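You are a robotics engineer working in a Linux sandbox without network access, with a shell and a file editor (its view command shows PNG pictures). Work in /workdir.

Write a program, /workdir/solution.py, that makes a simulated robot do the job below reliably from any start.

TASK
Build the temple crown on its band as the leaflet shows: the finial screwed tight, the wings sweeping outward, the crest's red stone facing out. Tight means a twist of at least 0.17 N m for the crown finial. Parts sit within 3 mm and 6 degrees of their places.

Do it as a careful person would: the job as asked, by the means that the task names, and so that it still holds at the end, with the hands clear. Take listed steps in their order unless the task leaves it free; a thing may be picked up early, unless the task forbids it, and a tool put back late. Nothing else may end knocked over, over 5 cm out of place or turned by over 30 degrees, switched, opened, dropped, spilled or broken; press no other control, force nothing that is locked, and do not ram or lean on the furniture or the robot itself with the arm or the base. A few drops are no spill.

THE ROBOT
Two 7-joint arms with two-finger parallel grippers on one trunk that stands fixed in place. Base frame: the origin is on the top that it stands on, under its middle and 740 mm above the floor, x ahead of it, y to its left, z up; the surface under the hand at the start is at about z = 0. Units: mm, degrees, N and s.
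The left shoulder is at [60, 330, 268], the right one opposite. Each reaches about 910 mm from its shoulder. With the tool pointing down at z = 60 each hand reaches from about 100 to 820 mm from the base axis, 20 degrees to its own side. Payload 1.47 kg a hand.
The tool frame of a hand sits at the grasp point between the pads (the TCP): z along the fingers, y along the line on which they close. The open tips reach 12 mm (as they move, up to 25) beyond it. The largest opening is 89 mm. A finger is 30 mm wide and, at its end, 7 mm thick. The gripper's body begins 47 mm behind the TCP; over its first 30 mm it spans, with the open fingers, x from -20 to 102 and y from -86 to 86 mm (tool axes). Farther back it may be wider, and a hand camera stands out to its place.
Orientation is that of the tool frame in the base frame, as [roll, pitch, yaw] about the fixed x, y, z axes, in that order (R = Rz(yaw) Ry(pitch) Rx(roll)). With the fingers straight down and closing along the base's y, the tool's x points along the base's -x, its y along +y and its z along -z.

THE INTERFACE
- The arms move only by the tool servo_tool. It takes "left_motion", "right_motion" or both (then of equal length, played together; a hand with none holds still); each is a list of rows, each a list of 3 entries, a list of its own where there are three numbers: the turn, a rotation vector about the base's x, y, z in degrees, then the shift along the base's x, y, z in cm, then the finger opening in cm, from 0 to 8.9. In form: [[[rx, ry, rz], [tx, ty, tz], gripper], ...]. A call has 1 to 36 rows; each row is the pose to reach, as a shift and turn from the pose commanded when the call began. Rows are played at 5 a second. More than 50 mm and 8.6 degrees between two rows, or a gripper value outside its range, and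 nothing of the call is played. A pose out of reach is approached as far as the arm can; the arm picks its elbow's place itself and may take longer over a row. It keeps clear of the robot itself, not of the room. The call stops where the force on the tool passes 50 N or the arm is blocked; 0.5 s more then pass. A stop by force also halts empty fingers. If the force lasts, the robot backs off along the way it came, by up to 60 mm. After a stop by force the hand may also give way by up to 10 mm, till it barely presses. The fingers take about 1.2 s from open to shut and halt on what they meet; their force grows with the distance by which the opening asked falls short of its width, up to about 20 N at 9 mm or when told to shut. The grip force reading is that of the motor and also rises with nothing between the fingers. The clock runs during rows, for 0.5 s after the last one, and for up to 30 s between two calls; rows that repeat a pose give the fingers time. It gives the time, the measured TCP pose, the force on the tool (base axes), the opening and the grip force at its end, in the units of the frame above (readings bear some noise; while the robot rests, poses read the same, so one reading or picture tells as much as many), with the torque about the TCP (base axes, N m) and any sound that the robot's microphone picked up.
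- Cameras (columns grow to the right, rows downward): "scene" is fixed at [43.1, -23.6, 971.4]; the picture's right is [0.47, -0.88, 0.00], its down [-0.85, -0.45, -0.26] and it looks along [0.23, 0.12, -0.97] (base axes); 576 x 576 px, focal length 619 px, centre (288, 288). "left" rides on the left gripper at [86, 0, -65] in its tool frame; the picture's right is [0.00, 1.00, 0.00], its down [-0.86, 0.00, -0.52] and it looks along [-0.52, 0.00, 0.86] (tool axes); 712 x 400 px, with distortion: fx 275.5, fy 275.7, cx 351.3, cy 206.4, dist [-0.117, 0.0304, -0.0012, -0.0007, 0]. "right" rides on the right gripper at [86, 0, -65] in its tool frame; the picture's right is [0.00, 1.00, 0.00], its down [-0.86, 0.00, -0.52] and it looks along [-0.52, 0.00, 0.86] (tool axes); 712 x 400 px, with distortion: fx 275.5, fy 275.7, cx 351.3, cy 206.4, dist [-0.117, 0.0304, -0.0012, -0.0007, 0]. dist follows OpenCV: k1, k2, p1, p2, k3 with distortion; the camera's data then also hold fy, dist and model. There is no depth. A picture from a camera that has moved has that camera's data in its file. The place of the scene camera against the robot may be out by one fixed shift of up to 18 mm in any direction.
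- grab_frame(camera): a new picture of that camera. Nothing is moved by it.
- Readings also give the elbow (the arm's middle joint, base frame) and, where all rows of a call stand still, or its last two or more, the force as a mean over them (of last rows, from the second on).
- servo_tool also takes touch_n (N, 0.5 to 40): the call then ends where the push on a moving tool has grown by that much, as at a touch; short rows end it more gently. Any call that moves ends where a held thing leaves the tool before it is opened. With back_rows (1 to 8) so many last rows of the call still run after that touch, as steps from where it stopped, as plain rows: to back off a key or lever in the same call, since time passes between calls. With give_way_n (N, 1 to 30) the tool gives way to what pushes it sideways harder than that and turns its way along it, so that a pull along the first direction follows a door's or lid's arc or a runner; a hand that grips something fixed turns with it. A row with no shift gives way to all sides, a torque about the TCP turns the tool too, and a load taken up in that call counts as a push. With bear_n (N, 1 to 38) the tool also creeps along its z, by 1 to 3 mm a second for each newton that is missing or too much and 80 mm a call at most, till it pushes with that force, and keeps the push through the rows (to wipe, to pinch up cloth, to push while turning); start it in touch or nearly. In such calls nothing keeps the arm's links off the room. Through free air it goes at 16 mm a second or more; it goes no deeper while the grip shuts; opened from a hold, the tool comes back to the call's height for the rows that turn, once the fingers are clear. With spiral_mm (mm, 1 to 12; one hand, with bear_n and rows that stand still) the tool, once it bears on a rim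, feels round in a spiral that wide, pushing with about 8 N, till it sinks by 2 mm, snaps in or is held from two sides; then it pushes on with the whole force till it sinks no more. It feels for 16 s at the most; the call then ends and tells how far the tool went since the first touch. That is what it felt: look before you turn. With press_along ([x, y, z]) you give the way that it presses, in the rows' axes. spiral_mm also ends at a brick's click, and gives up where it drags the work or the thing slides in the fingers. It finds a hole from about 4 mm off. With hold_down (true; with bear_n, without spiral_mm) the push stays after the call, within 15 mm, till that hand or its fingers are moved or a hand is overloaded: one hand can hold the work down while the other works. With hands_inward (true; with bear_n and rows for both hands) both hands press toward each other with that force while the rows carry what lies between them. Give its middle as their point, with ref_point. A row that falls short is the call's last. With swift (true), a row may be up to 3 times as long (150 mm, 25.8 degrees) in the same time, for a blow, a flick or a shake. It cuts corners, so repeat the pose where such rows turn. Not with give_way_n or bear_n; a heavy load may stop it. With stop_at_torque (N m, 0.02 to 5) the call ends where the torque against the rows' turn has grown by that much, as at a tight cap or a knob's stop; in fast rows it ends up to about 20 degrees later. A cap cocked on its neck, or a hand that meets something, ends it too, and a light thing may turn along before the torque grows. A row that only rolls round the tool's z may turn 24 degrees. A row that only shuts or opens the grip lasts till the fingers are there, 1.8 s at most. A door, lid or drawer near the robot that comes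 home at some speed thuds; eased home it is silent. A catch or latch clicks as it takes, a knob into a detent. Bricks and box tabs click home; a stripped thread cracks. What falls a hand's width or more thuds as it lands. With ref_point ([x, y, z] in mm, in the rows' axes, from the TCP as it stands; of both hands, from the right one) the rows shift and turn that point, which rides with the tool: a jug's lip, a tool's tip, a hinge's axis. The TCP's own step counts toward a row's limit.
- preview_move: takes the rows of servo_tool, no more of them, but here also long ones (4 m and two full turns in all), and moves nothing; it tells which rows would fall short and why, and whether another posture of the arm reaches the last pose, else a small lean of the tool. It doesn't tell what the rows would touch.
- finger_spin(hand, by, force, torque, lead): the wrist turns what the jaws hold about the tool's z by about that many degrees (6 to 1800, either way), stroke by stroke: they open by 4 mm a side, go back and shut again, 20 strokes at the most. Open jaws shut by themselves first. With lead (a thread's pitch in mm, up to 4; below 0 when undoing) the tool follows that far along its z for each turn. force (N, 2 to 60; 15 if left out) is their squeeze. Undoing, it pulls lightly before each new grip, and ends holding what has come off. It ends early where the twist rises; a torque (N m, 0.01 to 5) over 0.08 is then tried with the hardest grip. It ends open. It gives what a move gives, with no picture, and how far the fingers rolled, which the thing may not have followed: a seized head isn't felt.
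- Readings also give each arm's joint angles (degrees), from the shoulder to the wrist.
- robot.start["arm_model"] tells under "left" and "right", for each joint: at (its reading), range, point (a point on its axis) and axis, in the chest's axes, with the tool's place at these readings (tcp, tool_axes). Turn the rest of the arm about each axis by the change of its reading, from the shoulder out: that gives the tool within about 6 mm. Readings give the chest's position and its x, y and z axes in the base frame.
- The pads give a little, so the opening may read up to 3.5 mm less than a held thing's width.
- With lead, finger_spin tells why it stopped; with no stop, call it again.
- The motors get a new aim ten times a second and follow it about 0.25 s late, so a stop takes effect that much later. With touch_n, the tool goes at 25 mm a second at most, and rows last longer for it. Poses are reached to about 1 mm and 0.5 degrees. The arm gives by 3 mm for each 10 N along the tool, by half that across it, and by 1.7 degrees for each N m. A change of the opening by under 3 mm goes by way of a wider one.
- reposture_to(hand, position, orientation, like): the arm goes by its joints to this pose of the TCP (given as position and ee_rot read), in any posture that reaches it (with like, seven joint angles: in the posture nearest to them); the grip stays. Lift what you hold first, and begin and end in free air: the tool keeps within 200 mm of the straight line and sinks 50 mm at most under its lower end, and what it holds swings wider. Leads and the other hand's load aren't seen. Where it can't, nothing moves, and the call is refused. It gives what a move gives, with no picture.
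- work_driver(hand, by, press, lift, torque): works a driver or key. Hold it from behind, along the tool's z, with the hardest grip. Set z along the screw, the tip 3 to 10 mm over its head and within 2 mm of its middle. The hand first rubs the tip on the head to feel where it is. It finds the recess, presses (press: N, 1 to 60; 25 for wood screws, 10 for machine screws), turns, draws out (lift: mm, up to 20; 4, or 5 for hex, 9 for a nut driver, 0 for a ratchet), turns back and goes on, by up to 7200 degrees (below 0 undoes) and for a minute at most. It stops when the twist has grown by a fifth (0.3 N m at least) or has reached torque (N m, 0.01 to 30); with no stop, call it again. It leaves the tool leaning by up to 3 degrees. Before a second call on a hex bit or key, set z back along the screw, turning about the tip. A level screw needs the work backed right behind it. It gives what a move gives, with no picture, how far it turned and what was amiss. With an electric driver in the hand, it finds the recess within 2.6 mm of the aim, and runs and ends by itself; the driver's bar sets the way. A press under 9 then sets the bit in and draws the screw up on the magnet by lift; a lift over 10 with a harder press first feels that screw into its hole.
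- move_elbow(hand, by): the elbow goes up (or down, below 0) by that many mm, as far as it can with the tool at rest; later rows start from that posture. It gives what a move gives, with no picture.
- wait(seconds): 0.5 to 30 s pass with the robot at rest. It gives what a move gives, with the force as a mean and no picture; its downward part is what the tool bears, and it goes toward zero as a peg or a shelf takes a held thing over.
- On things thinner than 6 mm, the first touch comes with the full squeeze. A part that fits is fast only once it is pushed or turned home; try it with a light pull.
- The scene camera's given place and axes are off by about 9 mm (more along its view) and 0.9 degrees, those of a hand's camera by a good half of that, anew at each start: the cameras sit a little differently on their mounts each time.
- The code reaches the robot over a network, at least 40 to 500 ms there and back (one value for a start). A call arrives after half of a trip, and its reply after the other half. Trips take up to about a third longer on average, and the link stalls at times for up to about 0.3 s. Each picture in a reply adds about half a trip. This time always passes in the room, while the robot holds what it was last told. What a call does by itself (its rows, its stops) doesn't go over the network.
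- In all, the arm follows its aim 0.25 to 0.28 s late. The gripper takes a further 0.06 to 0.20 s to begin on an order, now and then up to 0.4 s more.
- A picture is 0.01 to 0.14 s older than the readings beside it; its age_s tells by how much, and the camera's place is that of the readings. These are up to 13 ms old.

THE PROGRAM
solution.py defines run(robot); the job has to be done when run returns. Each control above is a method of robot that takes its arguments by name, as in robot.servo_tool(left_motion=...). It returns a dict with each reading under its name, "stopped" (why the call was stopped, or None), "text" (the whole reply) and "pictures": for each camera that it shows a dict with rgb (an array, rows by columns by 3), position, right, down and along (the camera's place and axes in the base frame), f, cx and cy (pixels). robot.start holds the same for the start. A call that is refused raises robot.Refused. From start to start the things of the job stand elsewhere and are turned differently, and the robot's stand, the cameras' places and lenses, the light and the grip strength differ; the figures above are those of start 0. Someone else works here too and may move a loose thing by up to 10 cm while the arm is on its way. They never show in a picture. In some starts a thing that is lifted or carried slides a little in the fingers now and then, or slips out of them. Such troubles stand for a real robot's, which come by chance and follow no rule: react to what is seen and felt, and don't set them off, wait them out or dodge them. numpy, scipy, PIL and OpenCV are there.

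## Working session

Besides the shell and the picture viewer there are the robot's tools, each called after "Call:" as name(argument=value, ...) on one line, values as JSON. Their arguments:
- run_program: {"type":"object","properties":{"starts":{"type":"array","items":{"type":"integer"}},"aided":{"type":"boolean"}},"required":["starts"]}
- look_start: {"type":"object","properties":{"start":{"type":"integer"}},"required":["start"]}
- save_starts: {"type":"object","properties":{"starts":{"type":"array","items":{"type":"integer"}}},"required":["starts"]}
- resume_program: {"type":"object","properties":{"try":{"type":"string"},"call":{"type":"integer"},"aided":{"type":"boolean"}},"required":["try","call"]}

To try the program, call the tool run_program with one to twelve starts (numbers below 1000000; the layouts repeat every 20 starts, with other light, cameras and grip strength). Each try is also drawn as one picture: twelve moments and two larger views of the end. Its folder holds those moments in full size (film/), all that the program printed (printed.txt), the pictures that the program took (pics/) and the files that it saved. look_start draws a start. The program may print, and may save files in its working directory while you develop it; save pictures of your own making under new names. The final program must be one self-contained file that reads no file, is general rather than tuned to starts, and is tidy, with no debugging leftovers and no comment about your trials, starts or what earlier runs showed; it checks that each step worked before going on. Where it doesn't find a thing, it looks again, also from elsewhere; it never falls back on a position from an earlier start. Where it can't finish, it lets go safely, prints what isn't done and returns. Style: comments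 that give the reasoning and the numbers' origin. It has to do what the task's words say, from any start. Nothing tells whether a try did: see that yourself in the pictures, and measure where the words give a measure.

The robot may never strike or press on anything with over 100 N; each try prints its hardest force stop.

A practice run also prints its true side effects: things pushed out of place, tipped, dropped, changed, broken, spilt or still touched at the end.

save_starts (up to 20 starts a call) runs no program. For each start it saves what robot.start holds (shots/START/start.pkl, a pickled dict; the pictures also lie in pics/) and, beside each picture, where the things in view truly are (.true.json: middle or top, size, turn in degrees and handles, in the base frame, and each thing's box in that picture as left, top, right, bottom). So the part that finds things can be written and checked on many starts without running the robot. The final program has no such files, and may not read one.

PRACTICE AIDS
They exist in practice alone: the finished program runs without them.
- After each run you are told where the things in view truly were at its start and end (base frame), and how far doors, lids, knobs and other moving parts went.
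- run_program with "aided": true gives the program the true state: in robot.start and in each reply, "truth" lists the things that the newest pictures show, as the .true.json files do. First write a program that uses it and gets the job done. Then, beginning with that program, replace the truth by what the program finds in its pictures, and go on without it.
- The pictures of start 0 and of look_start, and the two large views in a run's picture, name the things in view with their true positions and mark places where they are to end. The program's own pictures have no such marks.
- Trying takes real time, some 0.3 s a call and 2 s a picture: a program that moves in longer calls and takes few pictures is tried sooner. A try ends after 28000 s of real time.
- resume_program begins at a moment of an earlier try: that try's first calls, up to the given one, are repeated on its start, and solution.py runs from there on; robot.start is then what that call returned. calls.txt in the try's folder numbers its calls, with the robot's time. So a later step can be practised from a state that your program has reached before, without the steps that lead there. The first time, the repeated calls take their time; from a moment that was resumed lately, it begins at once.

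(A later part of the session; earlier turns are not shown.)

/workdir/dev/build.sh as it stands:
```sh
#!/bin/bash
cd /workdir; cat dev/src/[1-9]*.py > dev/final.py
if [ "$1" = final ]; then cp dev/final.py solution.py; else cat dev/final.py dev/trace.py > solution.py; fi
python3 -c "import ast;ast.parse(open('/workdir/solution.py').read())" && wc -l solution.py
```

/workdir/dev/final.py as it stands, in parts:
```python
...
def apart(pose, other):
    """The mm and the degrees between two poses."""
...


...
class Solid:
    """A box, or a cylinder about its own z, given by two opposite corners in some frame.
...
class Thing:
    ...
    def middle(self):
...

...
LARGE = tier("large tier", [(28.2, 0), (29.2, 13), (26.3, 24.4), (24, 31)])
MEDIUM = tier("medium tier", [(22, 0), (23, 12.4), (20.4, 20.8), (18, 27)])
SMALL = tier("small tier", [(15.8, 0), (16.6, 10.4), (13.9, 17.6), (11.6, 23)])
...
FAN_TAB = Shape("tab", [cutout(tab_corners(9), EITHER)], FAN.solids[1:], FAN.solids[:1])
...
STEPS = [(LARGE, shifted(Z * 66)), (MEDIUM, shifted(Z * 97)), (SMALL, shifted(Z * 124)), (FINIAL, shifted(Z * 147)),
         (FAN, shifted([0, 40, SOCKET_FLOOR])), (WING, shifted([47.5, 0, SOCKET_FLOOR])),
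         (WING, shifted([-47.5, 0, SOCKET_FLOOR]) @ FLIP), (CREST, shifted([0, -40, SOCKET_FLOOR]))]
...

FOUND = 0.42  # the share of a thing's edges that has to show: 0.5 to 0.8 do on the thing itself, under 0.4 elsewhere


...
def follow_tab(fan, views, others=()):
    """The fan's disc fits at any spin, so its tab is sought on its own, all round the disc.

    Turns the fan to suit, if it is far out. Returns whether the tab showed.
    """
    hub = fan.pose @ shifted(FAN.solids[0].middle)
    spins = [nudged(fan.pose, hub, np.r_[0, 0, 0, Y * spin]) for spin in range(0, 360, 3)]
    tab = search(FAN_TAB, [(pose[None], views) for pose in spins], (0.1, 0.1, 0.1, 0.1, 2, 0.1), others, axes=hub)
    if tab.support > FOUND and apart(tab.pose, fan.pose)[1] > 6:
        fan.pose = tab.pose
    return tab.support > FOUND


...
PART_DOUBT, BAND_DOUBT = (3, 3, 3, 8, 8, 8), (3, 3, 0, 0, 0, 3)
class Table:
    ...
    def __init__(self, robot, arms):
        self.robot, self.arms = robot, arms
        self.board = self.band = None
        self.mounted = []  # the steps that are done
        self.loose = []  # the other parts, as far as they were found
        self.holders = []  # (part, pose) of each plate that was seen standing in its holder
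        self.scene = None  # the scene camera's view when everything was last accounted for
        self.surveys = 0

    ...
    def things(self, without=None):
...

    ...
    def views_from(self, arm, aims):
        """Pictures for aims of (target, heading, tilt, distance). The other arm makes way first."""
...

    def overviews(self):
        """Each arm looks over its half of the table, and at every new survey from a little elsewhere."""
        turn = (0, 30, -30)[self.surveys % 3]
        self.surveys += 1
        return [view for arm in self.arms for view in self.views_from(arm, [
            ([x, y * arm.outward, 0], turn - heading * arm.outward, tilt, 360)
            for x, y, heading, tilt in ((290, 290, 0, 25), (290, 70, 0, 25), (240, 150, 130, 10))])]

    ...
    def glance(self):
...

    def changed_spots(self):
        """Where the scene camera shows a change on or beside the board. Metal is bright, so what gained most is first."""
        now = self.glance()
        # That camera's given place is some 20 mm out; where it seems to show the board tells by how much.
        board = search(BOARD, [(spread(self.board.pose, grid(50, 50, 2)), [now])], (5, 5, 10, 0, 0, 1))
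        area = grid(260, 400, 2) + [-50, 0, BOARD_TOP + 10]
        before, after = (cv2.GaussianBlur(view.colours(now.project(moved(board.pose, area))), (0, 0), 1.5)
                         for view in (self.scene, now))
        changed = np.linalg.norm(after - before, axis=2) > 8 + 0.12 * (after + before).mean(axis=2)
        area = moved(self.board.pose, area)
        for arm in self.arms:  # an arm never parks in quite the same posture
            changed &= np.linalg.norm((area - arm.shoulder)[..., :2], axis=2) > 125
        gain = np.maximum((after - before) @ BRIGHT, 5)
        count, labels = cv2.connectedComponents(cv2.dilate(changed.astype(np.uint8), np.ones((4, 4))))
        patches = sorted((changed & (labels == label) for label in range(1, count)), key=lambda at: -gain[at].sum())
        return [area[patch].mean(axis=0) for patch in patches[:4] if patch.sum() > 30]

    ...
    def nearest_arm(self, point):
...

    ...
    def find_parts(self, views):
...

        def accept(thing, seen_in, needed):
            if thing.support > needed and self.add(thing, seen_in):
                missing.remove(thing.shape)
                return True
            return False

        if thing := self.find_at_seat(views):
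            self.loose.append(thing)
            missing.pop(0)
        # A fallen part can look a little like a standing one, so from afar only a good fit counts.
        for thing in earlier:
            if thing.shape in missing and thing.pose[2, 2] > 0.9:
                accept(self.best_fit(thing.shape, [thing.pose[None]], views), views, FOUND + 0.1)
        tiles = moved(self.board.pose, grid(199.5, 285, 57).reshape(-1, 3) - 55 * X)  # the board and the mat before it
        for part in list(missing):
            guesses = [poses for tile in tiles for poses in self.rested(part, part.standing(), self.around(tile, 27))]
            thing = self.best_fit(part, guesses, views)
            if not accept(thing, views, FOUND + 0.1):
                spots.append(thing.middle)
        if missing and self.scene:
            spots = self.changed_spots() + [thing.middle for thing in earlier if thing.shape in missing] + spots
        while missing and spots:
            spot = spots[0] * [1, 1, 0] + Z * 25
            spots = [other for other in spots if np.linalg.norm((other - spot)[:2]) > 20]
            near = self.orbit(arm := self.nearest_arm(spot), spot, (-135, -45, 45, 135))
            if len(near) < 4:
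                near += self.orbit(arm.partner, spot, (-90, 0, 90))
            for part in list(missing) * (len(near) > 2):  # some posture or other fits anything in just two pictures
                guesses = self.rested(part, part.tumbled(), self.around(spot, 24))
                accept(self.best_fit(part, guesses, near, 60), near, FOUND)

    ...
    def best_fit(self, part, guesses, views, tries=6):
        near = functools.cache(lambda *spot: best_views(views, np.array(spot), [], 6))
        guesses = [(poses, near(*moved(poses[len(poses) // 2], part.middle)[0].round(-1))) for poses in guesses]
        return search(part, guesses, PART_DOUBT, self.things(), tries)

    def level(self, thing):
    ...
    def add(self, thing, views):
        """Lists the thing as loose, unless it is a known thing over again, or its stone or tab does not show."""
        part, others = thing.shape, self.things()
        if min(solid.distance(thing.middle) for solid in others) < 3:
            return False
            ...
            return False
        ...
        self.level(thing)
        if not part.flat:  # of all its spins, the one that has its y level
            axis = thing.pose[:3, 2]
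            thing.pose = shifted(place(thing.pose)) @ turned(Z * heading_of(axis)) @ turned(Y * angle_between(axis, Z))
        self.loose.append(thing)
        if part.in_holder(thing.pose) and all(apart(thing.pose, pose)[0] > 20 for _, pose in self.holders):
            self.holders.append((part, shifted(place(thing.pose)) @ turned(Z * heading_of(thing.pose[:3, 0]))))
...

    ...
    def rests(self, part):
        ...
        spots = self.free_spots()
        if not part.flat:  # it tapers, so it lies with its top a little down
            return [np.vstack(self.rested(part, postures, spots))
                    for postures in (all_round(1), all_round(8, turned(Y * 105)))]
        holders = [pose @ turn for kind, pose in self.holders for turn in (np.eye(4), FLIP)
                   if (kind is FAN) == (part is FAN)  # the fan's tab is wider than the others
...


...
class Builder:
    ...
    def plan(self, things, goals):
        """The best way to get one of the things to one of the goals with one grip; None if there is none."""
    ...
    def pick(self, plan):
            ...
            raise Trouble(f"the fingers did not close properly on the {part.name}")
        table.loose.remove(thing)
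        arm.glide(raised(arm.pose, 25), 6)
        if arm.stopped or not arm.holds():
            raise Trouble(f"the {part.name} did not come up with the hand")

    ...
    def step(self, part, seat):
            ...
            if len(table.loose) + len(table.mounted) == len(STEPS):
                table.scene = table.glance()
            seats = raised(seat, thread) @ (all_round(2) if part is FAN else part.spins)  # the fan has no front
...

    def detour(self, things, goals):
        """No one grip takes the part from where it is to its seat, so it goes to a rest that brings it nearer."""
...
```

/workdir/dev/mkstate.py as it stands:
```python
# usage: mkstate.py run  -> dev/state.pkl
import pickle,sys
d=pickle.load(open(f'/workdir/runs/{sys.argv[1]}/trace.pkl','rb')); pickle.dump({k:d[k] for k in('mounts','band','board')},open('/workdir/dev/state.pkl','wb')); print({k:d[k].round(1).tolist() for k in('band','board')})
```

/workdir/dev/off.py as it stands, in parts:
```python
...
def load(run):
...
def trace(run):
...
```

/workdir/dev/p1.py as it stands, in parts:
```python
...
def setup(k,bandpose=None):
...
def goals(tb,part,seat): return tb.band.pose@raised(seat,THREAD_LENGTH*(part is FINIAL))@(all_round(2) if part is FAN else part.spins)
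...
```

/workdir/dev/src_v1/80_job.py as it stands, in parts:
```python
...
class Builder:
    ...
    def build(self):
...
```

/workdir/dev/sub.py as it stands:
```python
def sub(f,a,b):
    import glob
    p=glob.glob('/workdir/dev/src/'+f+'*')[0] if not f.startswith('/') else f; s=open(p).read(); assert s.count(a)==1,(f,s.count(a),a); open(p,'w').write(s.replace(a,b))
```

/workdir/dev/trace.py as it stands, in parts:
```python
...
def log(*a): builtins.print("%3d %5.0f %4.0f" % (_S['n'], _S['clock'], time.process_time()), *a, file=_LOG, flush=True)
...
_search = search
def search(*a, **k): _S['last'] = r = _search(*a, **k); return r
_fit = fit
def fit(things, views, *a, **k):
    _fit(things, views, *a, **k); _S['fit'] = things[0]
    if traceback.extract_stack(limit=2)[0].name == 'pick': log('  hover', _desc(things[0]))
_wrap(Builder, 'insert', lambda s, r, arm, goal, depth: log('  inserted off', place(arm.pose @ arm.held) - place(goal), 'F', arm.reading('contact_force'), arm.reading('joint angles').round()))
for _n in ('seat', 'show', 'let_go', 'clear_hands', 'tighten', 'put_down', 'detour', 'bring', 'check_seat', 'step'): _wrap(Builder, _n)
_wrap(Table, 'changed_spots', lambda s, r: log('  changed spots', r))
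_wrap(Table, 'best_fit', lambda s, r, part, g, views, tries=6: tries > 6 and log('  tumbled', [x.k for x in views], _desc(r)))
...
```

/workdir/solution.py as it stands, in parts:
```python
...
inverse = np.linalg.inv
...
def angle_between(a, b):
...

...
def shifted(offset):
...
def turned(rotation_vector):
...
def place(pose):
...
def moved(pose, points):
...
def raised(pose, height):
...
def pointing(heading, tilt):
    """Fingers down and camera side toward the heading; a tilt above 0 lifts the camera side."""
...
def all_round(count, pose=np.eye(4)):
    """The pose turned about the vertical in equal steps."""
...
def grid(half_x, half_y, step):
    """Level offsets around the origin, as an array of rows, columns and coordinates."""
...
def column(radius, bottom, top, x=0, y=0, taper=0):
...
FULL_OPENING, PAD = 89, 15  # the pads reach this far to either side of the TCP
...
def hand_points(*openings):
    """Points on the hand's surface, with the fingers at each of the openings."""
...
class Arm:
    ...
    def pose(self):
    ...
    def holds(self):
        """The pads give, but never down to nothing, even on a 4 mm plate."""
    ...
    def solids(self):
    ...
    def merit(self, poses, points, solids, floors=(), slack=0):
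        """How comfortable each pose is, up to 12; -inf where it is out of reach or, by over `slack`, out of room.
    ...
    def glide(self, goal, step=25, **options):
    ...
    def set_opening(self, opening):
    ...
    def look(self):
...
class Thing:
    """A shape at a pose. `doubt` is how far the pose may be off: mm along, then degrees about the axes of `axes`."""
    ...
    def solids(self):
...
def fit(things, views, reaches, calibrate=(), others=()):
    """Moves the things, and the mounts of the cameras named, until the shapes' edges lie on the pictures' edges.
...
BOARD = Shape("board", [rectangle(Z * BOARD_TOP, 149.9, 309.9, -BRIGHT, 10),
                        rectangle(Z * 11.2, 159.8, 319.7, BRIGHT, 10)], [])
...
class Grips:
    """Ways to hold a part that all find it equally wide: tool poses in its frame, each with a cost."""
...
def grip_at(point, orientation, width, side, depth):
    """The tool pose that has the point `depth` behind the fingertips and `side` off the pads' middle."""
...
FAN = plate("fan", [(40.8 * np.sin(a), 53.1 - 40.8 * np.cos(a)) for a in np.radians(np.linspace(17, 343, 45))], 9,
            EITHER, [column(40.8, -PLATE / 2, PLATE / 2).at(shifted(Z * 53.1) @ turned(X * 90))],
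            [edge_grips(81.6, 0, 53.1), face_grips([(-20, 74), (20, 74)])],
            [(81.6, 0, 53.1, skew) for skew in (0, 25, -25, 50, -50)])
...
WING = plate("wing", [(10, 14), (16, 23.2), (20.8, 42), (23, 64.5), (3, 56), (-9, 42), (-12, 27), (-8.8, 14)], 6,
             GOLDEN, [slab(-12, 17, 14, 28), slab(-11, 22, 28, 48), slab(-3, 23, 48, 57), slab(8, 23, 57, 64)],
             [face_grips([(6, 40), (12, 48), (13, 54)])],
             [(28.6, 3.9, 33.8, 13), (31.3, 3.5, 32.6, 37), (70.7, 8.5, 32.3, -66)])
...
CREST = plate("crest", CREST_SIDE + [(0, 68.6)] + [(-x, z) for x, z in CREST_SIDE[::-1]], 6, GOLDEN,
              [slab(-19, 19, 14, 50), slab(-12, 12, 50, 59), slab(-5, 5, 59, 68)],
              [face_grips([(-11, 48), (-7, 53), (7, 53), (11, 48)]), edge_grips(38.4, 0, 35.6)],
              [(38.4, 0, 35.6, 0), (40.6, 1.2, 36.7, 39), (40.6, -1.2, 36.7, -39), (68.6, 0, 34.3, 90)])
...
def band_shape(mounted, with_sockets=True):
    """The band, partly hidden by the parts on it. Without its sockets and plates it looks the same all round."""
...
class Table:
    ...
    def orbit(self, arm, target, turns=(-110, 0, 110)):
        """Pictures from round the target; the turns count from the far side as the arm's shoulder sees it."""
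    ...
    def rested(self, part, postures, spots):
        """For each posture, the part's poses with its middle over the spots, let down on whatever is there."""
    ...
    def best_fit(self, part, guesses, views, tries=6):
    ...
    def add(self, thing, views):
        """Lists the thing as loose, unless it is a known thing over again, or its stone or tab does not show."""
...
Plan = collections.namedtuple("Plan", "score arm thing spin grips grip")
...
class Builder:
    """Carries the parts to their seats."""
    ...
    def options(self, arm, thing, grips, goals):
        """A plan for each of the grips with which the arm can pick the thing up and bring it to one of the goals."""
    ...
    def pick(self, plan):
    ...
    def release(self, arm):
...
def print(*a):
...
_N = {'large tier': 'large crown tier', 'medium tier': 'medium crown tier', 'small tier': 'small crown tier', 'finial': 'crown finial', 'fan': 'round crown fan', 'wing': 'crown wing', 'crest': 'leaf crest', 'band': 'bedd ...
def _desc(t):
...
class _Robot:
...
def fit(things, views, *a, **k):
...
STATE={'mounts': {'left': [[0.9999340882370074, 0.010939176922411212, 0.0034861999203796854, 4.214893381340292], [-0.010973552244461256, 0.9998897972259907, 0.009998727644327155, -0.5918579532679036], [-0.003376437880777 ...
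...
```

```bash
cd /workdir && python3 dev/mkstate.py 024_start0 && cat > dev/mkx.sh <<'EOF'
#!/bin/bash
# usage: mkx.sh experiment.py
cd /workdir; python3 - <<'EOP'
import pickle,numpy as np
s=pickle.load(open('/workdir/dev/state.pkl','rb'))
open('/workdir/dev/state.txt','w').write('STATE=%r\n'%({'mounts':{k:v.tolist() for k,v in s['mounts'].items()},'band':s['band'].tolist(),'board':s['board'].tolist()},))
EOP
dev/build.sh >/dev/null; cat dev/state.txt $1 >> solution.py
EOF
chmod +x dev/mkx.sh; cat > dev/x5.py <<'EOF'
def run(robot):
    robot=_Robot(robot); b=Builder(robot); tb=b.table
    for a in b.arms: a.mount_error=np.array(STATE['mounts'][a.side])
    tb.board=Thing(BOARD,np.array(STATE['board'])); tb.band=Thing(band_shape([]),np.array(STATE['band']))
    arm=b.arms[1]
    for part,foot,chords in [(WING,(275,-199.5,14),[(28.6, 3.9, 33.8, 13), (31.3, 3.5, 32.6, 37)]),(CREST,(195,-150,14),[(38.4, 0, 35.6, 0)]),(FAN,(355,-150,14),[(81.6,0,53.1,0)])]:
        name=_N[part.name]; t=Thing(part,shifted(foot)@turned(-Z*90)); tb.loose=[t]
        G=part.grips[-1 if part is FAN else 0]
        p=max(b.options(arm,t,G,t.pose[None]),key=lambda p:p.score-abs(p.grip[2,0])*20); b.pick(p)
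        spot=np.array([[400,-230,14],[330,-235,14],[400,-60,14]][[WING,CREST,FAN].index(part)])
        goal=shifted(spot)@turned(Z*90)@turned(X*25)@turned(Z*180); tool=goal@inverse(arm.held)
        arm.glide(raised(arm.pose,90)); arm.glide(raised(tool,110)); arm.glide(raised(tool,10)); arm.glide(raised(tool,-5),3,touch_n=3); arm.part=None; arm.set_opening(89); arm.glide(raised(arm.pose,80))
        def find():
            v=arm.look(); c=np.array(min(_S['truth'][name],key=lambda q:q['centre'][2])['centre']); near=tb.orbit(arm,c,(-90,0,90)); tb.loose=[]
            c=np.array(min(_S['truth'][name],key=lambda q:q['centre'][2])['centre'])
            t=tb.best_fit(part,tb.rested(part,[*all_round(36,turned(X*90)),*all_round(36,turned(-X*90))],grid(6,6,2)+c),near,10); tb.add(t,near); builtins.print(_desc(t)); return t
        t=find()
        for ch,tilt,dip in [(0,90,2.5),(0,75,2.5),(0,60,2.5),(0,50,2.5),(0,35,2.5),(0,35,3.5),(1,50,2.5),(1,35,2.5)]:
            if ch>=len(chords): continue
            width,x,z,skew=chords[ch]; P=[]
            for heading in (90,-90):
                along_tip = min(dip / np.cos(np.radians(tilt)), 2 * PAD); depth = (dip - along_tip / 2 * np.cos(np.radians(tilt))) / np.sin(np.radians(tilt))
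                for sign in (1,-1): P.append(grip_at([x, 0, z], turned(Y * skew) @ pointing(heading, sign * tilt), width, sign * (PAD - along_tip / 2), depth))
            P=np.array(P); T=t.pose@P; m=arm.merit(T,hand_points(width),tb.solids(without=t)+[column(25,0,95,355,-150)]*(part is not FAN),[],slack=2); m[T[:,2,2]>-.3]=-np.inf; m[T[:,2,3]<15]=-np.inf; k=np.argmax(m)
            if not np.isfinite(m[k]): builtins.print(ch,tilt,dip,'no way'); continue
            G=Grips(width,[(P[k],0)],margin=6); tb.loose=[t]; ok='held'
            try: b.pick(Plan(0,arm,t,np.eye(4),G,P[k]))
            except Trouble as e: ok=str(e)
            s='%d %d %.1f x %s %s w %.1f'%(ch,tilt,dip,T[k][:3,0].round(2),ok,arm.width)
            if arm.holds():
                base=arm.pose; arm.glide(raised(base,60)); arm.glide(raised(base,60)@turned(Y*30*np.sign(T[k][2,0]+.01))); arm.look(); q=min(_S['truth'][name],key=lambda q:np.linalg.norm(q['centre']-place(arm.pose)))
                s+=' | w %.1f err %s tilt %s / %.0f'%(arm.width,q['centre']-moved(arm.pose@arm.held,part.middle)[0],q.get('tilt'),angle_between((arm.pose@arm.held)[:3,2],Z))
                arm.glide(base); arm.glide(raised(arm.pose,-28),4,touch_n=4)
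            builtins.print(s)
            arm.grips=G; b.release(arm); v=arm.look(); u=Thing(part,t.pose,(4,4,.1,.1,.1,10)); fit([u],[v],(10,8,6,4,3,2,1.5)); 
            if u.support>.4: t=u
            else: t=find()
EOF
dev/mkx.sh dev/x5.py
```

```text
{'band': [[-0.9, -0.5, -0.0, 300.0], [0.5, -0.9, 0.0, 64.0], [-0.0, 0.0, 1.0, 0.0], [0.0, 0.0, 0.0, 1.0]], 'board': [[1.0, 0.0, 0.0, 320.0], [-0.0, 1.0, 0.0, 50.1], [-0.0, -0.0, 1.0, -0.0], [0.0, 0.0, 0.0, 1.0]]}
```

Call:
resume_program(try="024_start0", call=95, aided=true)

```text
start 0: the program ran to its end; ended at 594 s after 264 calls; force stops 0; side effects: none; picture: runs/026_start0/film.png
truly, at the start (base frame, mm): bedded crown band middle [300.0, 64.0, 85.0], turned 149.0 degrees; large crown tier middle [276.0, 313.0, 28.0], turned 8.0 degrees; medium crown tier middle [148.0, 207.0, 21.0], turned -132.0 degrees; small crown tier middle [109.0, -74.0, 12.0], turned -55.0 degrees; round crown fan middle [355.0, -150.0, 60.0], turned -90.0 degrees; leaf crest middle [195.0, -150.0, 48.0], turned -90.0 degrees; crown wing middle [275.0, -105.0, 46.0], turned -90.0 degrees; crown wing middle [275.0, -205.0, 46.0], turned -90.0 degrees; crown finial middle [423.0, 228.0, 33.0], turned 144.0 degrees; red work board middle [320.0, 50.0, 13.0], turned -90.0 degrees; blue work t-shirt middle [299.0, 490.0, 50.0]; crown leaflet middle [610.0, 56.0, 133.0], turned -89.0 degrees; yellow polishing cloth middle [541.0, 441.0, 20.0]; washing basket middle [385.0, 494.0, 30.0], turned -90.0 degrees; folded blue t-shirt middle [345.0, -436.0, 29.0], turned -90.0 degrees; pink polishing cloth middle [539.0, 544.0, 27.0]
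truly, at the end (base frame, mm): bedded crown band middle [300.0, 64.0, 85.0], turned 149.0 degrees; large crown tier middle [276.0, 313.0, 28.0], turned 8.0 degrees; medium crown tier middle [148.0, 207.0, 21.0], turned -132.0 degrees; small crown tier middle [109.0, -74.0, 12.0], turned -55.0 degrees; round crown fan middle [445.0, -62.0, 14.0], turned -91.0 degrees; leaf crest middle [366.0, -236.0, 14.0], turned -100.0 degrees; crown wing middle [275.0, -105.0, 46.0], turned -90.0 degrees; crown wing middle [426.0, -243.0, 14.0], turned -102.0 degrees; crown finial middle [423.0, 228.0, 33.0], turned 144.0 degrees; red work board middle [320.0, 50.0, 13.0], turned -90.0 degrees; crown leaflet middle [610.0, 56.0, 133.0], turned -89.0 degrees; wooden cloth tray middle [355.0, 695.0, 10.0], turned 0.0 degrees; blue work t-shirt middle [299.0, 490.0, 50.0]; folded blue t-shirt middle [359.0, -434.0, 9.0], turned -91.0 degrees; folded blue t-shirt middle [345.0, -436.0, 29.0], turned -90.0 degrees; washing basket middle [385.0, 494.0, 30.0], turned -90.0 degrees
wing [ 427.2 -243.2   14. ] tilt 90 yaw -103 sup 0.67 | err [-0.8 -0.2  0. ] true tilt 90 yaw -105.0
0 90 2.5 x [ 0.9 -0.4 -0. ] held w 30.1 | w 30.1 err [ 0.9 -0.6  0.3] tilt 61 / 61
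wing [ 426.3 -242.4   14. ] tilt 90 yaw -101 sup 0.68 | err [-0.7 -0.4  0. ] true tilt 90 yaw -102.0
0 75 2.5 x [-0.9  0.4  0.3] held w 30.3 | w 30.3 err [ 0.4  0.7 -1.3] tilt 119 / 119
0 60 2.5 no way
0 50 2.5 no way
0 35 2.5 no way
0 35 3.5 no way
1 50 2.5 no way
1 35 2.5 no way
crest [ 365.2 -235.7   14. ] tilt 90 yaw -99 sup 0.58 | err [-0.8  0.3 -0. ] true tilt 90 yaw -100.0
0 90 2.5 no way
0 75 2.5 no way
0 60 2.5 no way
0 50 2.5 no way
0 35 2.5 no way
0 35 3.5 no way
fan [443.8 -61.1  14. ] tilt 90 yaw 89 sup 0.75 | err [-0.2 -0.1  0. ] true tilt 90 yaw -91.0
0 90 2.5 x [-1.  0.  0.] held w 81.4 | w 81.4 err [-0.1  0.  -1.5] tilt 120 / 120
0 75 2.5 x [-1.   0.   0.3] held w 82.0 | w 82.0 err [-0.5 -0.4 -1.4] tilt 120 / 120
0 60 2.5 no way
0 50 2.5 no way
0 35 2.5 no way
0 35 3.5 no way
```

```bash
cd /workdir && python3 - <<'EOF'
s=open('/workdir/dev/x5.py').read()
s=s.replace("[[400,-230,14],[330,-235,14],[400,-60,14]]","[[440,-150,14],[440,-65,14],[430,50,14]]")
s=s.replace("goal=shifted(spot)@turned(Z*90)@turned(X*25)@turned(Z*180)","goal=shifted(spot)@turned(X*25)")
s=s.replace("[(0,90,2.5),(0,75,2.5),(0,60,2.5),(0,50,2.5),(0,35,2.5),(0,35,3.5),(1,50,2.5),(1,35,2.5)]","[(0,60,2.5),(0,50,2.5),(0,35,2.5),(0,35,2.5),(0,30,2.5),(1,50,2.5),(1,35,2.5)]")
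s=s.replace("+[column(25,0,95,355,-150)]*(part is not FAN)","+[Solid([350,-192,0],[360,-108,110])]*(part is not FAN)")
open('/workdir/dev/x5.py','w').write(s)
EOF
dev/mkx.sh dev/x5.py
```

```text
(no output)
```

Call:
resume_program(try="024_start0", call=95, aided=true)

```text
start 0: the program ran to its end; ended at 774 s after 397 calls; force stops 0; side effects: none; picture: runs/027_start0/film.png
truly, at the start (base frame, mm): bedded crown band middle [300.0, 64.0, 85.0], turned 149.0 degrees; large crown tier middle [276.0, 313.0, 28.0], turned 8.0 degrees; medium crown tier middle [148.0, 207.0, 21.0], turned -132.0 degrees; small crown tier middle [109.0, -74.0, 12.0], turned -55.0 degrees; round crown fan middle [355.0, -150.0, 60.0], turned -90.0 degrees; leaf crest middle [195.0, -150.0, 48.0], turned -90.0 degrees; crown wing middle [275.0, -105.0, 46.0], turned -90.0 degrees; crown wing middle [275.0, -205.0, 46.0], turned -90.0 degrees; crown finial middle [423.0, 228.0, 33.0], turned 144.0 degrees; red work board middle [320.0, 50.0, 13.0], turned -90.0 degrees; blue work t-shirt middle [299.0, 490.0, 50.0]; crown leaflet middle [610.0, 56.0, 133.0], turned -89.0 degrees; yellow polishing cloth middle [541.0, 441.0, 20.0]; washing basket middle [385.0, 494.0, 30.0], turned -90.0 degrees; folded blue t-shirt middle [345.0, -436.0, 29.0], turned -90.0 degrees; pink polishing cloth middle [539.0, 544.0, 27.0]
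truly, at the end (base frame, mm): bedded crown band middle [300.0, 64.0, 85.0], turned 149.0 degrees; large crown tier middle [276.0, 313.0, 28.0], turned 8.0 degrees; medium crown tier middle [148.0, 207.0, 21.0], turned -132.0 degrees; small crown tier middle [109.0, -74.0, 12.0], turned -55.0 degrees; round crown fan middle [429.0, 3.0, 14.0], turned -1.0 degrees; leaf crest middle [441.0, -103.0, 14.0], turned 7.0 degrees; crown wing middle [275.0, -105.0, 46.0], turned -90.0 degrees; crown wing middle [452.0, -180.0, 14.0], turned 14.0 degrees; crown finial middle [423.0, 228.0, 33.0], turned 144.0 degrees; red work board middle [320.0, 50.0, 13.0], turned -90.0 degrees; crown leaflet middle [610.0, 56.0, 133.0], turned -89.0 degrees; wooden cloth tray middle [355.0, 695.0, 10.0], turned 0.0 degrees; blue work t-shirt middle [299.0, 490.0, 50.0]; washing basket middle [385.0, 494.0, 30.0], turned -90.0 degrees; folded blue t-shirt middle [359.0, -434.0, 9.0], turned -91.0 degrees; folded blue t-shirt middle [345.0, -436.0, 29.0], turned -90.0 degrees
wing [ 452.8 -178.8   14. ] tilt 90 yaw 14 sup 0.81 | err [-0.2  1.2  0. ] true tilt 90 yaw 14.0
0 60 2.5 x [-0.4  0.8  0.5] held w 30.2 | w 30.2 err [-0.2  0.3 -0.4] tilt 119 / 119
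0 50 2.5 no way
0 35 2.5 no way
0 35 2.5 no way
0 30 2.5 no way
1 50 2.5 no way
1 35 2.5 no way
crest [439.2 -99.5  14. ] tilt 90 yaw 7 sup 0.82 | err [-0.8  0.5  0. ] true tilt 90 yaw 7.0
0 60 2.5 x [-0.1  0.9  0.5] held w 38.8 | w 38.8 err [-0.2 -0.2 -1. ] tilt 120 / 120
0 50 2.5 x [-0.1  0.8  0.6] held w 38.6 | w 38.6 err [-0.1  0.8 -1. ] tilt 120 / 120
0 35 2.5 x [-0.1  0.6  0.8] held w 38.7 | w 38.7 err [-0.2  0.2 -0.2] tilt 120 / 120
0 35 2.5 x [-0.1  0.6  0.8] held w 38.5 | w 38.5 err [ 0.1  1.  -0.7] tilt 120 / 120
0 30 2.5 no way
fan [428.9   3.1  14. ] tilt 90 yaw -1 sup 0.71 | err [-0.1  0.1  0. ] true tilt 90 yaw -1.0
0 60 2.5 x [0.  0.9 0.5] held w 81.4 | w 81.4 err [-0.2  0.2 -0.8] tilt 120 / 120
0 50 2.5 x [0.  0.8 0.6] held w 81.7 | w 81.7 err [-0.5  0.5 -1. ] tilt 120 / 120
0 35 2.5 x [0.  0.6 0.8] held w 81.3 | w 81.3 err [-0.2  1.4 -1.2] tilt 120 / 120
0 35 2.5 x [0.  0.6 0.8] held w 81.6 | w 81.6 err [-0.3  0.7 -0.4] tilt 120 / 120
0 30 2.5 no way
```

```bash
cd /workdir && cat > /tmp/e3.py <<'EOF'
exec(open('/workdir/dev/sub.py').read())
sub('60', '''FOUND = 0.42  # the share of a thing's edges that has to show: 0.5 to 0.8 do on the thing itself, under 0.4 elsewhere
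''', '''# Of a thing's edges, 0.5 to 0.8 show on the thing itself and under 0.4 elsewhere. The share that has to show
# where the thing is expected, and where it is only the best of many guesses:
FOUND, SURE = 0.42, 0.5
''')
sub('60', '''    if tab.support > FOUND and apart(tab.pose, fan.pose)[1] > 6:
        fan.pose = tab.pose
    return tab.support > FOUND
''', '''    if tab.support > SURE and apart(tab.pose, fan.pose)[1] > 6:
        fan.pose = tab.pose
    return tab.support > SURE
''')
sub('70', '''        self.scene = None  # the scene camera's view when everything was last accounted for
''', '''        self.scenes = []  # the scene camera's views at times when everything was accounted for
        self.vacated = []  # where the last part was picked up
''')
sub('70', '''    def changed_spots(self):
        """Where the scene camera shows a change on or beside the board. Metal is bright, so what gained most is first."""
        now = self.glance()
''', '''    def changed_spots(self, then):
        """Where the scene camera shows a change on or beside the board. Metal is bright: the greatest gain is first."""
        now = self.glance()
''')
sub('70', '''for view in (self.scene, now))''', '''for view in (then, now))''')
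sub('70', '''        def accept(thing, seen_in, needed):
            if thing.support > needed and self.add(thing, seen_in):''', '''        def accept(thing, seen_in):
            if thing.support > SURE and self.add(thing, seen_in):''')
sub('70', '''        # A fallen part can look a little like a standing one, so from afar only a good fit counts.
''', '')
sub('70', '''[thing.pose[None]], views), views, FOUND + 0.1)''', '''[thing.pose[None]], views), views)''')
sub('70', '''            if not accept(thing, views, FOUND + 0.1):
                spots.append(thing.middle)
        if missing and self.scene:
            spots = self.changed_spots() + [thing.middle for thing in earlier if thing.shape in missing] + spots
''', '''            if not accept(thing, views):
                spots.append(thing.middle)
        if missing and self.scenes:
            spots = (self.changed_spots(self.scenes[-1]) + [thing.middle for thing in earlier if thing.shape in missing]
                     + self.vacated + self.changed_spots(self.scenes[0]) + spots)
''')
sub('70', '''            near = self.orbit(arm := self.nearest_arm(spot), spot, (-135, -45, 45, 135))
''', '''            near = self.orbit(arm := self.nearest_arm(spot), spot, np.array([-135, -45, 45, 135]) + self.variation())
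''')
sub('70', '''near, 60), near, FOUND)''', '''near, 60), near)''')
sub('70', '''    def overviews(self):
        """Each arm looks over its half of the table, and at every new survey from a little elsewhere."""
        turn = (0, 30, -30)[self.surveys % 3]
        self.surveys += 1
        return [view for arm in self.arms for view in self.views_from(arm, [
            ([x, y * arm.outward, 0], turn - heading * arm.outward, tilt, 360)
''', '''    def variation(self):
        """Degrees by which the viewpoints are turned, so that a new survey looks from elsewhere."""
        return (-30, 0, 30)[self.surveys % 3]

    def overviews(self):
        """Each arm looks over its half of the table."""
        self.surveys += 1
        return [view for arm in self.arms for view in self.views_from(arm, [
            ([x, y * arm.outward, 0], self.variation() - heading * arm.outward, tilt, 360)
''')
sub('70', '''        return search(part, guesses, PART_DOUBT, self.things(), tries)
''', '''        rough = search(part, guesses, PART_DOUBT, self.things(), tries)
        if not rough.support:
            return rough
        # A guess may be 10 degrees out, which is more than one round of fitting makes good.
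        fine = Thing(part, rough.pose, PART_DOUBT)
        fit([fine], near(*rough.middle.round(-1)), (6, 4, 3, 2, 1.5), others=self.things())
        return max(rough, fine, key=lambda thing: thing.support)
''')
sub('70', '''        if not part.flat:  # it tapers, so it lies with its top a little down
            return [np.vstack(self.rested(part, postures, spots))
                    for postures in (all_round(1), all_round(8, turned(Y * 105)))]
''', '''        if not part.flat:
            # From a lean of 30 degrees it falls back on its base. It tapers, so it lies with its top a little down.
            return [np.vstack(self.rested(part, postures, spots))
                    for postures in ([np.eye(4), *all_round(8, turned(Y * 30))], all_round(8, turned(Y * 105)))]
''')
sub('80', '''        table.loose.remove(thing)
        arm.glide(raised(arm.pose, 25), 6)
''', '''        table.loose.remove(thing)
        table.vacated = [thing.middle]
        arm.glide(raised(arm.pose, 25), 6)
''')
sub('80', '''table.scene = table.glance()''', '''table.scenes = table.scenes[:1] + [table.glance()]''')
sub('70', '''        self.scenes = []  # the scene camera's views at times when everything was accounted for
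''', '''        self.scenes = []  # the scene camera's first and latest view with everything accounted for
''')
sub('/workdir/dev/trace.py', "lambda s, r: log('  changed spots', r))", "lambda s, r, t: log('  changed spots', np.array(r)[:, :2].round().tolist() if r else []))")
sub('/workdir/dev/trace.py', "_fit(things, views, *a, **k); _S['fit'] = things[0]", "_fit(things, views, *a, **k)\n    if traceback.extract_stack(limit=2)[0].name == 'measure_hold': _S['fit'] = things[0]")
sub('/workdir/dev/trace.py', "def search(*a, **k): _S['last'] = r = _search(*a, **k); return r", """def search(*a, **k):
    r = _search(*a, **k)
    if a[0] is FAN_TAB: log('    tab %.2f' % r.support, r.exposed)
    else: _S['last'] = r
    return r""")
EOF
python3 /tmp/e3.py && dev/build.sh && cat > dev/u0.py <<'EOF'
exec(open('/workdir/dev/p1.py').read())
b=setup(0); tb=b.table
tb.loose=[t for t in tb.loose if t.shape not in (LARGE,MEDIUM)]; tb.mounted=STEPS[:2]; tb.band.shape=band_shape(tb.mounted)
t=[t for t in tb.loose if t.shape is SMALL][0]; G=goals(tb,*STEPS[2])
def show(p):
    T=p.thing.pose@p.spin@p.grip; print('plan',p.arm.side,p.score,'tool',place(T),'z',T[:3,2],'x',T[:3,0],'grip',place(p.grip),p.grip[:3,2])
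b.pick=show; b.put_down=lambda arm,r: print('rests',len(r),np.unique(r[:,2,2].round(2)))
for pos,h in [((400,-50),95),((340,210),0),((400,-50),180),((340,210),-90)]:
    t.pose=shifted([*pos,27])@turned(Z*h)@turned(Y*114)@shifted(-SMALL.middle)
    t0=time.time(); print(b.plan([t],G)); b.detour([t],G); print(time.time()-t0)
EOF
python3 dev/u0.py
```

```text
1748 solution.py
None
plan right 21.26482589243056 tool [399.54 -44.73  41.58] z [ 0.04 -0.41 -0.91] x [-0.08  0.91 -0.41] grip [-15.47   0.    10.4 ] [ 1. -0. -0.]
rests 432 [0.87 1.  ]
29.46041226387024
None
plan left 19.2 tool [354.03 210.    40.79] z [-0.56 -0.   -0.83] x [ 0.83  0.   -0.56] grip [-18.31   0.    18.71] [ 0.98 -0.   -0.17]
rests 432 [0.87 1.  ]
23.100970029830933
None
plan left 21.333333333333332 tool [400.46 -50.    43.7 ] z [-0.28  0.   -0.96] x [ 0.96 -0.   -0.28] grip [15.07  0.    4.28] [-0.77 -0.    0.64]
rests 336 [-0.26]
170.6312177181244
None
plan left 16.734043700549318 tool [345.66 201.43  46.3 ] z [-0.22  0.8  -0.56] x [0.13 0.59 0.79] grip [21.86  0.   11.48] [-0.87 -0.   -0.5 ]
rests 432 [0.87 1.  ]
21.901764154434204
```

```bash
cd /workdir && sed -i 's/turned(Y \* 105)/turned(Y * 112)/' dev/src/70_table.py && dev/build.sh && cp -r dev/src dev/src_v3
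```

```text
1748 solution.py
```

Call:
run_program(starts=[0,11,14,15], aided=true)

```text
start 0: the program ran to its end; ended at 1780 s after 880 calls; force stops 0; side effects: none; picture: runs/028_start0/film.png
truly, at the start (base frame, mm): bedded crown band middle [300.0, 64.0, 85.0], turned 149.0 degrees; large crown tier middle [276.0, 313.0, 28.0], turned 8.0 degrees; medium crown tier middle [148.0, 207.0, 21.0], turned -132.0 degrees; small crown tier middle [109.0, -74.0, 12.0], turned -55.0 degrees; round crown fan middle [355.0, -150.0, 60.0], turned -90.0 degrees; leaf crest middle [195.0, -150.0, 48.0], turned -90.0 degrees; crown wing middle [275.0, -105.0, 46.0], turned -90.0 degrees; crown wing middle [275.0, -205.0, 46.0], turned -90.0 degrees; crown finial middle [423.0, 228.0, 33.0], turned 144.0 degrees; red work board middle [320.0, 50.0, 13.0], turned -90.0 degrees; blue work t-shirt middle [299.0, 490.0, 50.0]; crown leaflet middle [610.0, 56.0, 133.0], turned -89.0 degrees; yellow polishing cloth middle [541.0, 441.0, 20.0]; washing basket middle [385.0, 494.0, 30.0], turned -90.0 degrees; folded blue t-shirt middle [345.0, -436.0, 29.0], turned -90.0 degrees; pink polishing cloth middle [539.0, 544.0, 27.0]
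truly, at the end (base frame, mm): bedded crown band middle [300.0, 64.0, 85.0], turned 149.0 degrees; large crown tier middle [300.0, 64.0, 81.0], turned -39.0 degrees; medium crown tier middle [300.0, 65.0, 110.0], turned -17.0 degrees; small crown tier middle [300.0, 63.0, 135.0], turned 88.0 degrees; round crown fan middle [279.0, 29.0, 94.0], turned 149.0 degrees; leaf crest middle [321.0, 98.0, 82.0], turned 149.0 degrees; crown wing middle [255.0, 91.0, 80.0], turned 149.0 degrees; crown wing middle [345.0, 36.0, 80.0], turned -31.0 degrees; crown finial middle [300.0, 64.0, 168.0], turned 65.0 degrees; wooden cloth tray middle [355.0, 695.0, 10.0], turned 0.0 degrees; blue work t-shirt middle [299.0, 490.0, 50.0]; washing basket middle [385.0, 494.0, 30.0], turned -90.0 degrees; folded blue t-shirt middle [345.0, -436.0, 29.0], turned -90.0 degrees
Trouble: the small tier had to be put down for a new grip
Trouble: the left arm cannot reach its goal
The crown is built.

start 11: the program ran to its end; ended at 2458 s after 1551 calls; force stops 0; side effects: none; picture: runs/028_start11/film.png
truly, at the start (base frame, mm): bedded crown band middle [167.0, -112.0, 85.0], turned -105.0 degrees; large crown tier middle [350.0, -127.0, 28.0], turned 7.0 degrees; medium crown tier middle [124.0, 46.0, 14.0], turned -126.0 degrees; small crown tier middle [177.0, 173.0, 24.0], turned -9.0 degrees; round crown fan middle [355.0, -250.0, 60.0], turned -90.0 degrees; leaf crest middle [195.0, -250.0, 48.0], turned -90.0 degrees; crown wing middle [275.0, -205.0, 46.0], turned -90.0 degrees; crown wing middle [275.0, -305.0, 46.0], turned -90.0 degrees; crown finial middle [398.0, 241.0, 33.0], turned -104.0 degrees; red work board middle [320.0, -50.0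, 13.0], turned -90.0 degrees; crown leaflet middle [608.0, -37.0, 133.0], turned -88.0 degrees; folded blue t-shirt middle [346.0, -536.0, 29.0], turned -89.0 degrees; folded blue t-shirt middle [359.0, -534.0, 9.0], turned -91.0 degrees
truly, at the end (base frame, mm): bedded crown band middle [167.0, -112.0, 85.0], turned -105.0 degrees; large crown tier middle [167.0, -111.0, 81.0], turned -73.0 degrees; medium crown tier middle [166.0, -112.0, 110.0], turned -60.0 degrees; small crown tier middle [167.0, -112.0, 135.0], turned -157.0 degrees; round crown fan middle [206.0, -123.0, 94.0], turned -105.0 degrees; leaf crest middle [128.0, -101.0, 82.0], turned -105.0 degrees; crown wing middle [181.0, -61.0, 80.0], turned 75.0 degrees; crown wing middle [153.0, -162.0, 80.0], turned -105.0 degrees; crown finial middle [167.0, -112.0, 168.0], turned 65.0 degrees; red work board middle [320.0, -50.0, 13.0], turned -90.0 degrees; stamped ingot middle [355.0, 870.0, 8.0], turned -80.0 degrees; wooden cloth tray middle [355.0, 595.0, 10.0], turned 0.0 degrees
truly, parts that move: red gift box inner wall turns from 90 (shut) to 0 (open) degrees: -0 at the start, -0 to -0 on the way, -0 at the end; red gift box wall top turns from 90 (shut) to 0 (open) degrees: -0 at the start, -0 to -0 on the way, -0 at the end; red gift box left front ear turns from 90 (shut) to 0 (open) degrees: -0 at the start, -0 to -0 on the way, -0 at the end
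Trouble: the right arm was stopped on its way: stopped (right hand): the held thing left the tool; the commanded pose is now the measured one
Trouble: the hand met something on its way down to the medium tier
Trouble: the right arm was stopped on its way: stopped (right hand): the held thing left the tool; the commanded pose is now the measured one
Trouble: the right arm was stopped on its way: stopped (right hand): the held thing left the tool; the commanded pose is now the measured one
Trouble: the right arm was stopped on its way: stopped (right hand): the held thing left the tool; the commanded pose is now the measured one
Trouble: there is no room for the hand as it holds the wing
Trouble: there is no room for the hand as it holds the wing
Trouble: the wing had to be put down for a new grip
Trouble: the crest had to be put down for a new grip
Trouble: the crest is not to be seen on the band
Trouble: the band is not to be seen
Trouble: the band does not show clearly
DEV CAP

start 14: the program ran to its end; ended at 1365 s after 845 calls; force stops 0; side effects: none; picture: runs/028_start14/film.png
truly, at the start (base frame, mm): bedded crown band middle [380.0, 137.0, 85.0], turned 171.0 degrees; large crown tier middle [169.0, 182.0, 28.0], turned -163.0 degrees; medium crown tier middle [440.0, 5.0, 26.0], turned 65.0 degrees; small crown tier middle [102.0, -97.0, 12.0], turned 53.0 degrees; round crown fan middle [355.0, -250.0, 60.0], turned -90.0 degrees; leaf crest middle [195.0, -250.0, 48.0], turned -90.0 degrees; crown wing middle [275.0, -205.0, 46.0], turned -90.0 degrees; crown wing middle [275.0, -305.0, 46.0], turned -90.0 degrees; crown finial middle [122.0, 109.0, 21.0], turned -67.0 degrees; crown leaflet middle [610.0, -16.0,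 133.0], turned -87.0 degrees; red work board middle [320.0, -50.0, 13.0], turned -90.0 degrees; yellow polishing cloth middle [541.0, 341.0, 20.0]; blue work t-shirt middle [299.0, 391.0, 50.0]; washing basket middle [385.0, 394.0, 30.0], turned -90.0 degrees; folded blue t-shirt middle [346.0, -536.0, 29.0], turned -89.0 degrees; pink polishing cloth middle [539.0, 445.0, 27.0]
truly, at the end (base frame, mm): bedded crown band middle [380.0, 137.0, 85.0], turned 171.0 degrees; large crown tier middle [380.0, 138.0, 81.0], turned -100.0 degrees; medium crown tier middle [381.0, 137.0, 110.0], turned 156.0 degrees; small crown tier middle [380.0, 138.0, 135.0], turned 55.0 degrees; round crown fan middle [374.0, 98.0, 94.0], turned 171.0 degrees; leaf crest middle [386.0, 177.0, 82.0], turned 171.0 degrees; crown wing middle [432.0, 129.0, 80.0], turned -9.0 degrees; crown wing middle [329.0, 145.0, 80.0], turned 171.0 degrees; crown finial middle [380.0, 137.0, 168.0], turned -47.0 degrees; wooden cloth tray middle [355.0, 595.0, 10.0], turned 0.0 degrees; folded blue t-shirt middle [346.0, -536.0, 29.0], turned -89.0 degrees; folded blue t-shirt middle [359.0, -534.0, 9.0], turned -91.0 degrees
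truly, parts that move: red gift box inner wall turns from 90 (shut) to 0 (open) degrees: -0 at the start, -0 to -0 on the way, -0 at the end
Trouble: the left arm cannot reach its goal
Trouble: the left arm cannot reach its goal
Trouble: there is no room for the hand as it holds the large tier
Trouble: the crest had to be put down for a new grip
The crown is built.

start 15: the program ran to its end; ended at 1776 s after 1027 calls; force stops 0; side effects: none; picture: runs/028_start15/film.png
truly, at the start (base frame, mm): bedded crown band middle [163.0, -89.0, 85.0], turned -178.0 degrees; large crown tier middle [452.0, -55.0, 28.0], turned 61.0 degrees; medium crown tier middle [329.0, 217.0, 26.0], turned -80.0 degrees; small crown tier middle [231.0, 245.0, 24.0], turned 57.0 degrees; round crown fan middle [355.0, -250.0, 60.0], turned -90.0 degrees; leaf crest middle [195.0, -250.0, 48.0], turned -90.0 degrees; crown wing middle [275.0, -205.0, 46.0], turned -90.0 degrees; crown wing middle [275.0, -305.0, 46.0], turned -90.0 degrees; crown finial middle [275.0, 111.0, 33.0], turned -103.0 degrees; red work board middle [320.0, -50.0, 13.0], turned -90.0 degrees; crown leaflet middle [612.0, -29.0, 133.0], turned -88.0 degrees; yellow polishing cloth middle [541.0, 341.0, 20.0]; blue work t-shirt middle [299.0, 391.0, 50.0]; washing basket middle [385.0, 394.0, 30.0], turned -90.0 degrees
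truly, at the end (base frame, mm): bedded crown band middle [163.0, -89.0, 85.0], turned -178.0 degrees; large crown tier middle [163.0, -90.0, 81.0], turned 1.0 degrees; medium crown tier middle [164.0, -89.0, 110.0], turned 106.0 degrees; small crown tier middle [163.0, -89.0, 135.0], turned 179.0 degrees; round crown fan middle [164.0, -129.0, 94.0], turned -178.0 degrees; leaf crest middle [161.0, -49.0, 82.0], turned -178.0 degrees; crown wing middle [110.0, -91.0, 79.0], turned -178.0 degrees; crown wing middle [215.0, -88.0, 80.0], turned 1.0 degrees; crown finial middle [163.0, -89.0, 168.0], turned -95.0 degrees; wooden cloth tray middle [355.0, 595.0, 10.0], turned 0.0 degrees; folded blue t-shirt middle [346.0, -536.0, 29.0], turned -89.0 degrees; folded blue t-shirt middle [359.0, -534.0, 9.0], turned -91.0 degrees; round gilt casket middle [435.0, 940.0, 10.0], turned -90.0 degrees; red gift box inner wall middle [375.0, 1032.0, 2.0], turned to -0.0 degrees (shut 90.0, open 0.0); red gift box wall top middle [375.0, 1059.0, 2.0], turned to -0.0 degrees (shut 90.0, open 0.0)
truly, parts that move: red gift box inner wall turns from 90 (shut) to 0 (open) degrees: -0 at the start, -0 to -0 on the way, -0 at the end; red gift box left front ear turns from 90 (shut) to 0 (open) degrees: -0 at the start, -0 to -0 on the way, -0 at the end; red gift box wall top turns from 90 (shut) to 0 (open) degrees: -0 at the start, -0 to -0 on the way, -0 at the end
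Trouble: there is no room for the hand as it holds the wing
Trouble: the right arm cannot reach its goal
Trouble: the right arm cannot reach its goal
Trouble: the crest had to be put down for a new grip
The crown is built.
```

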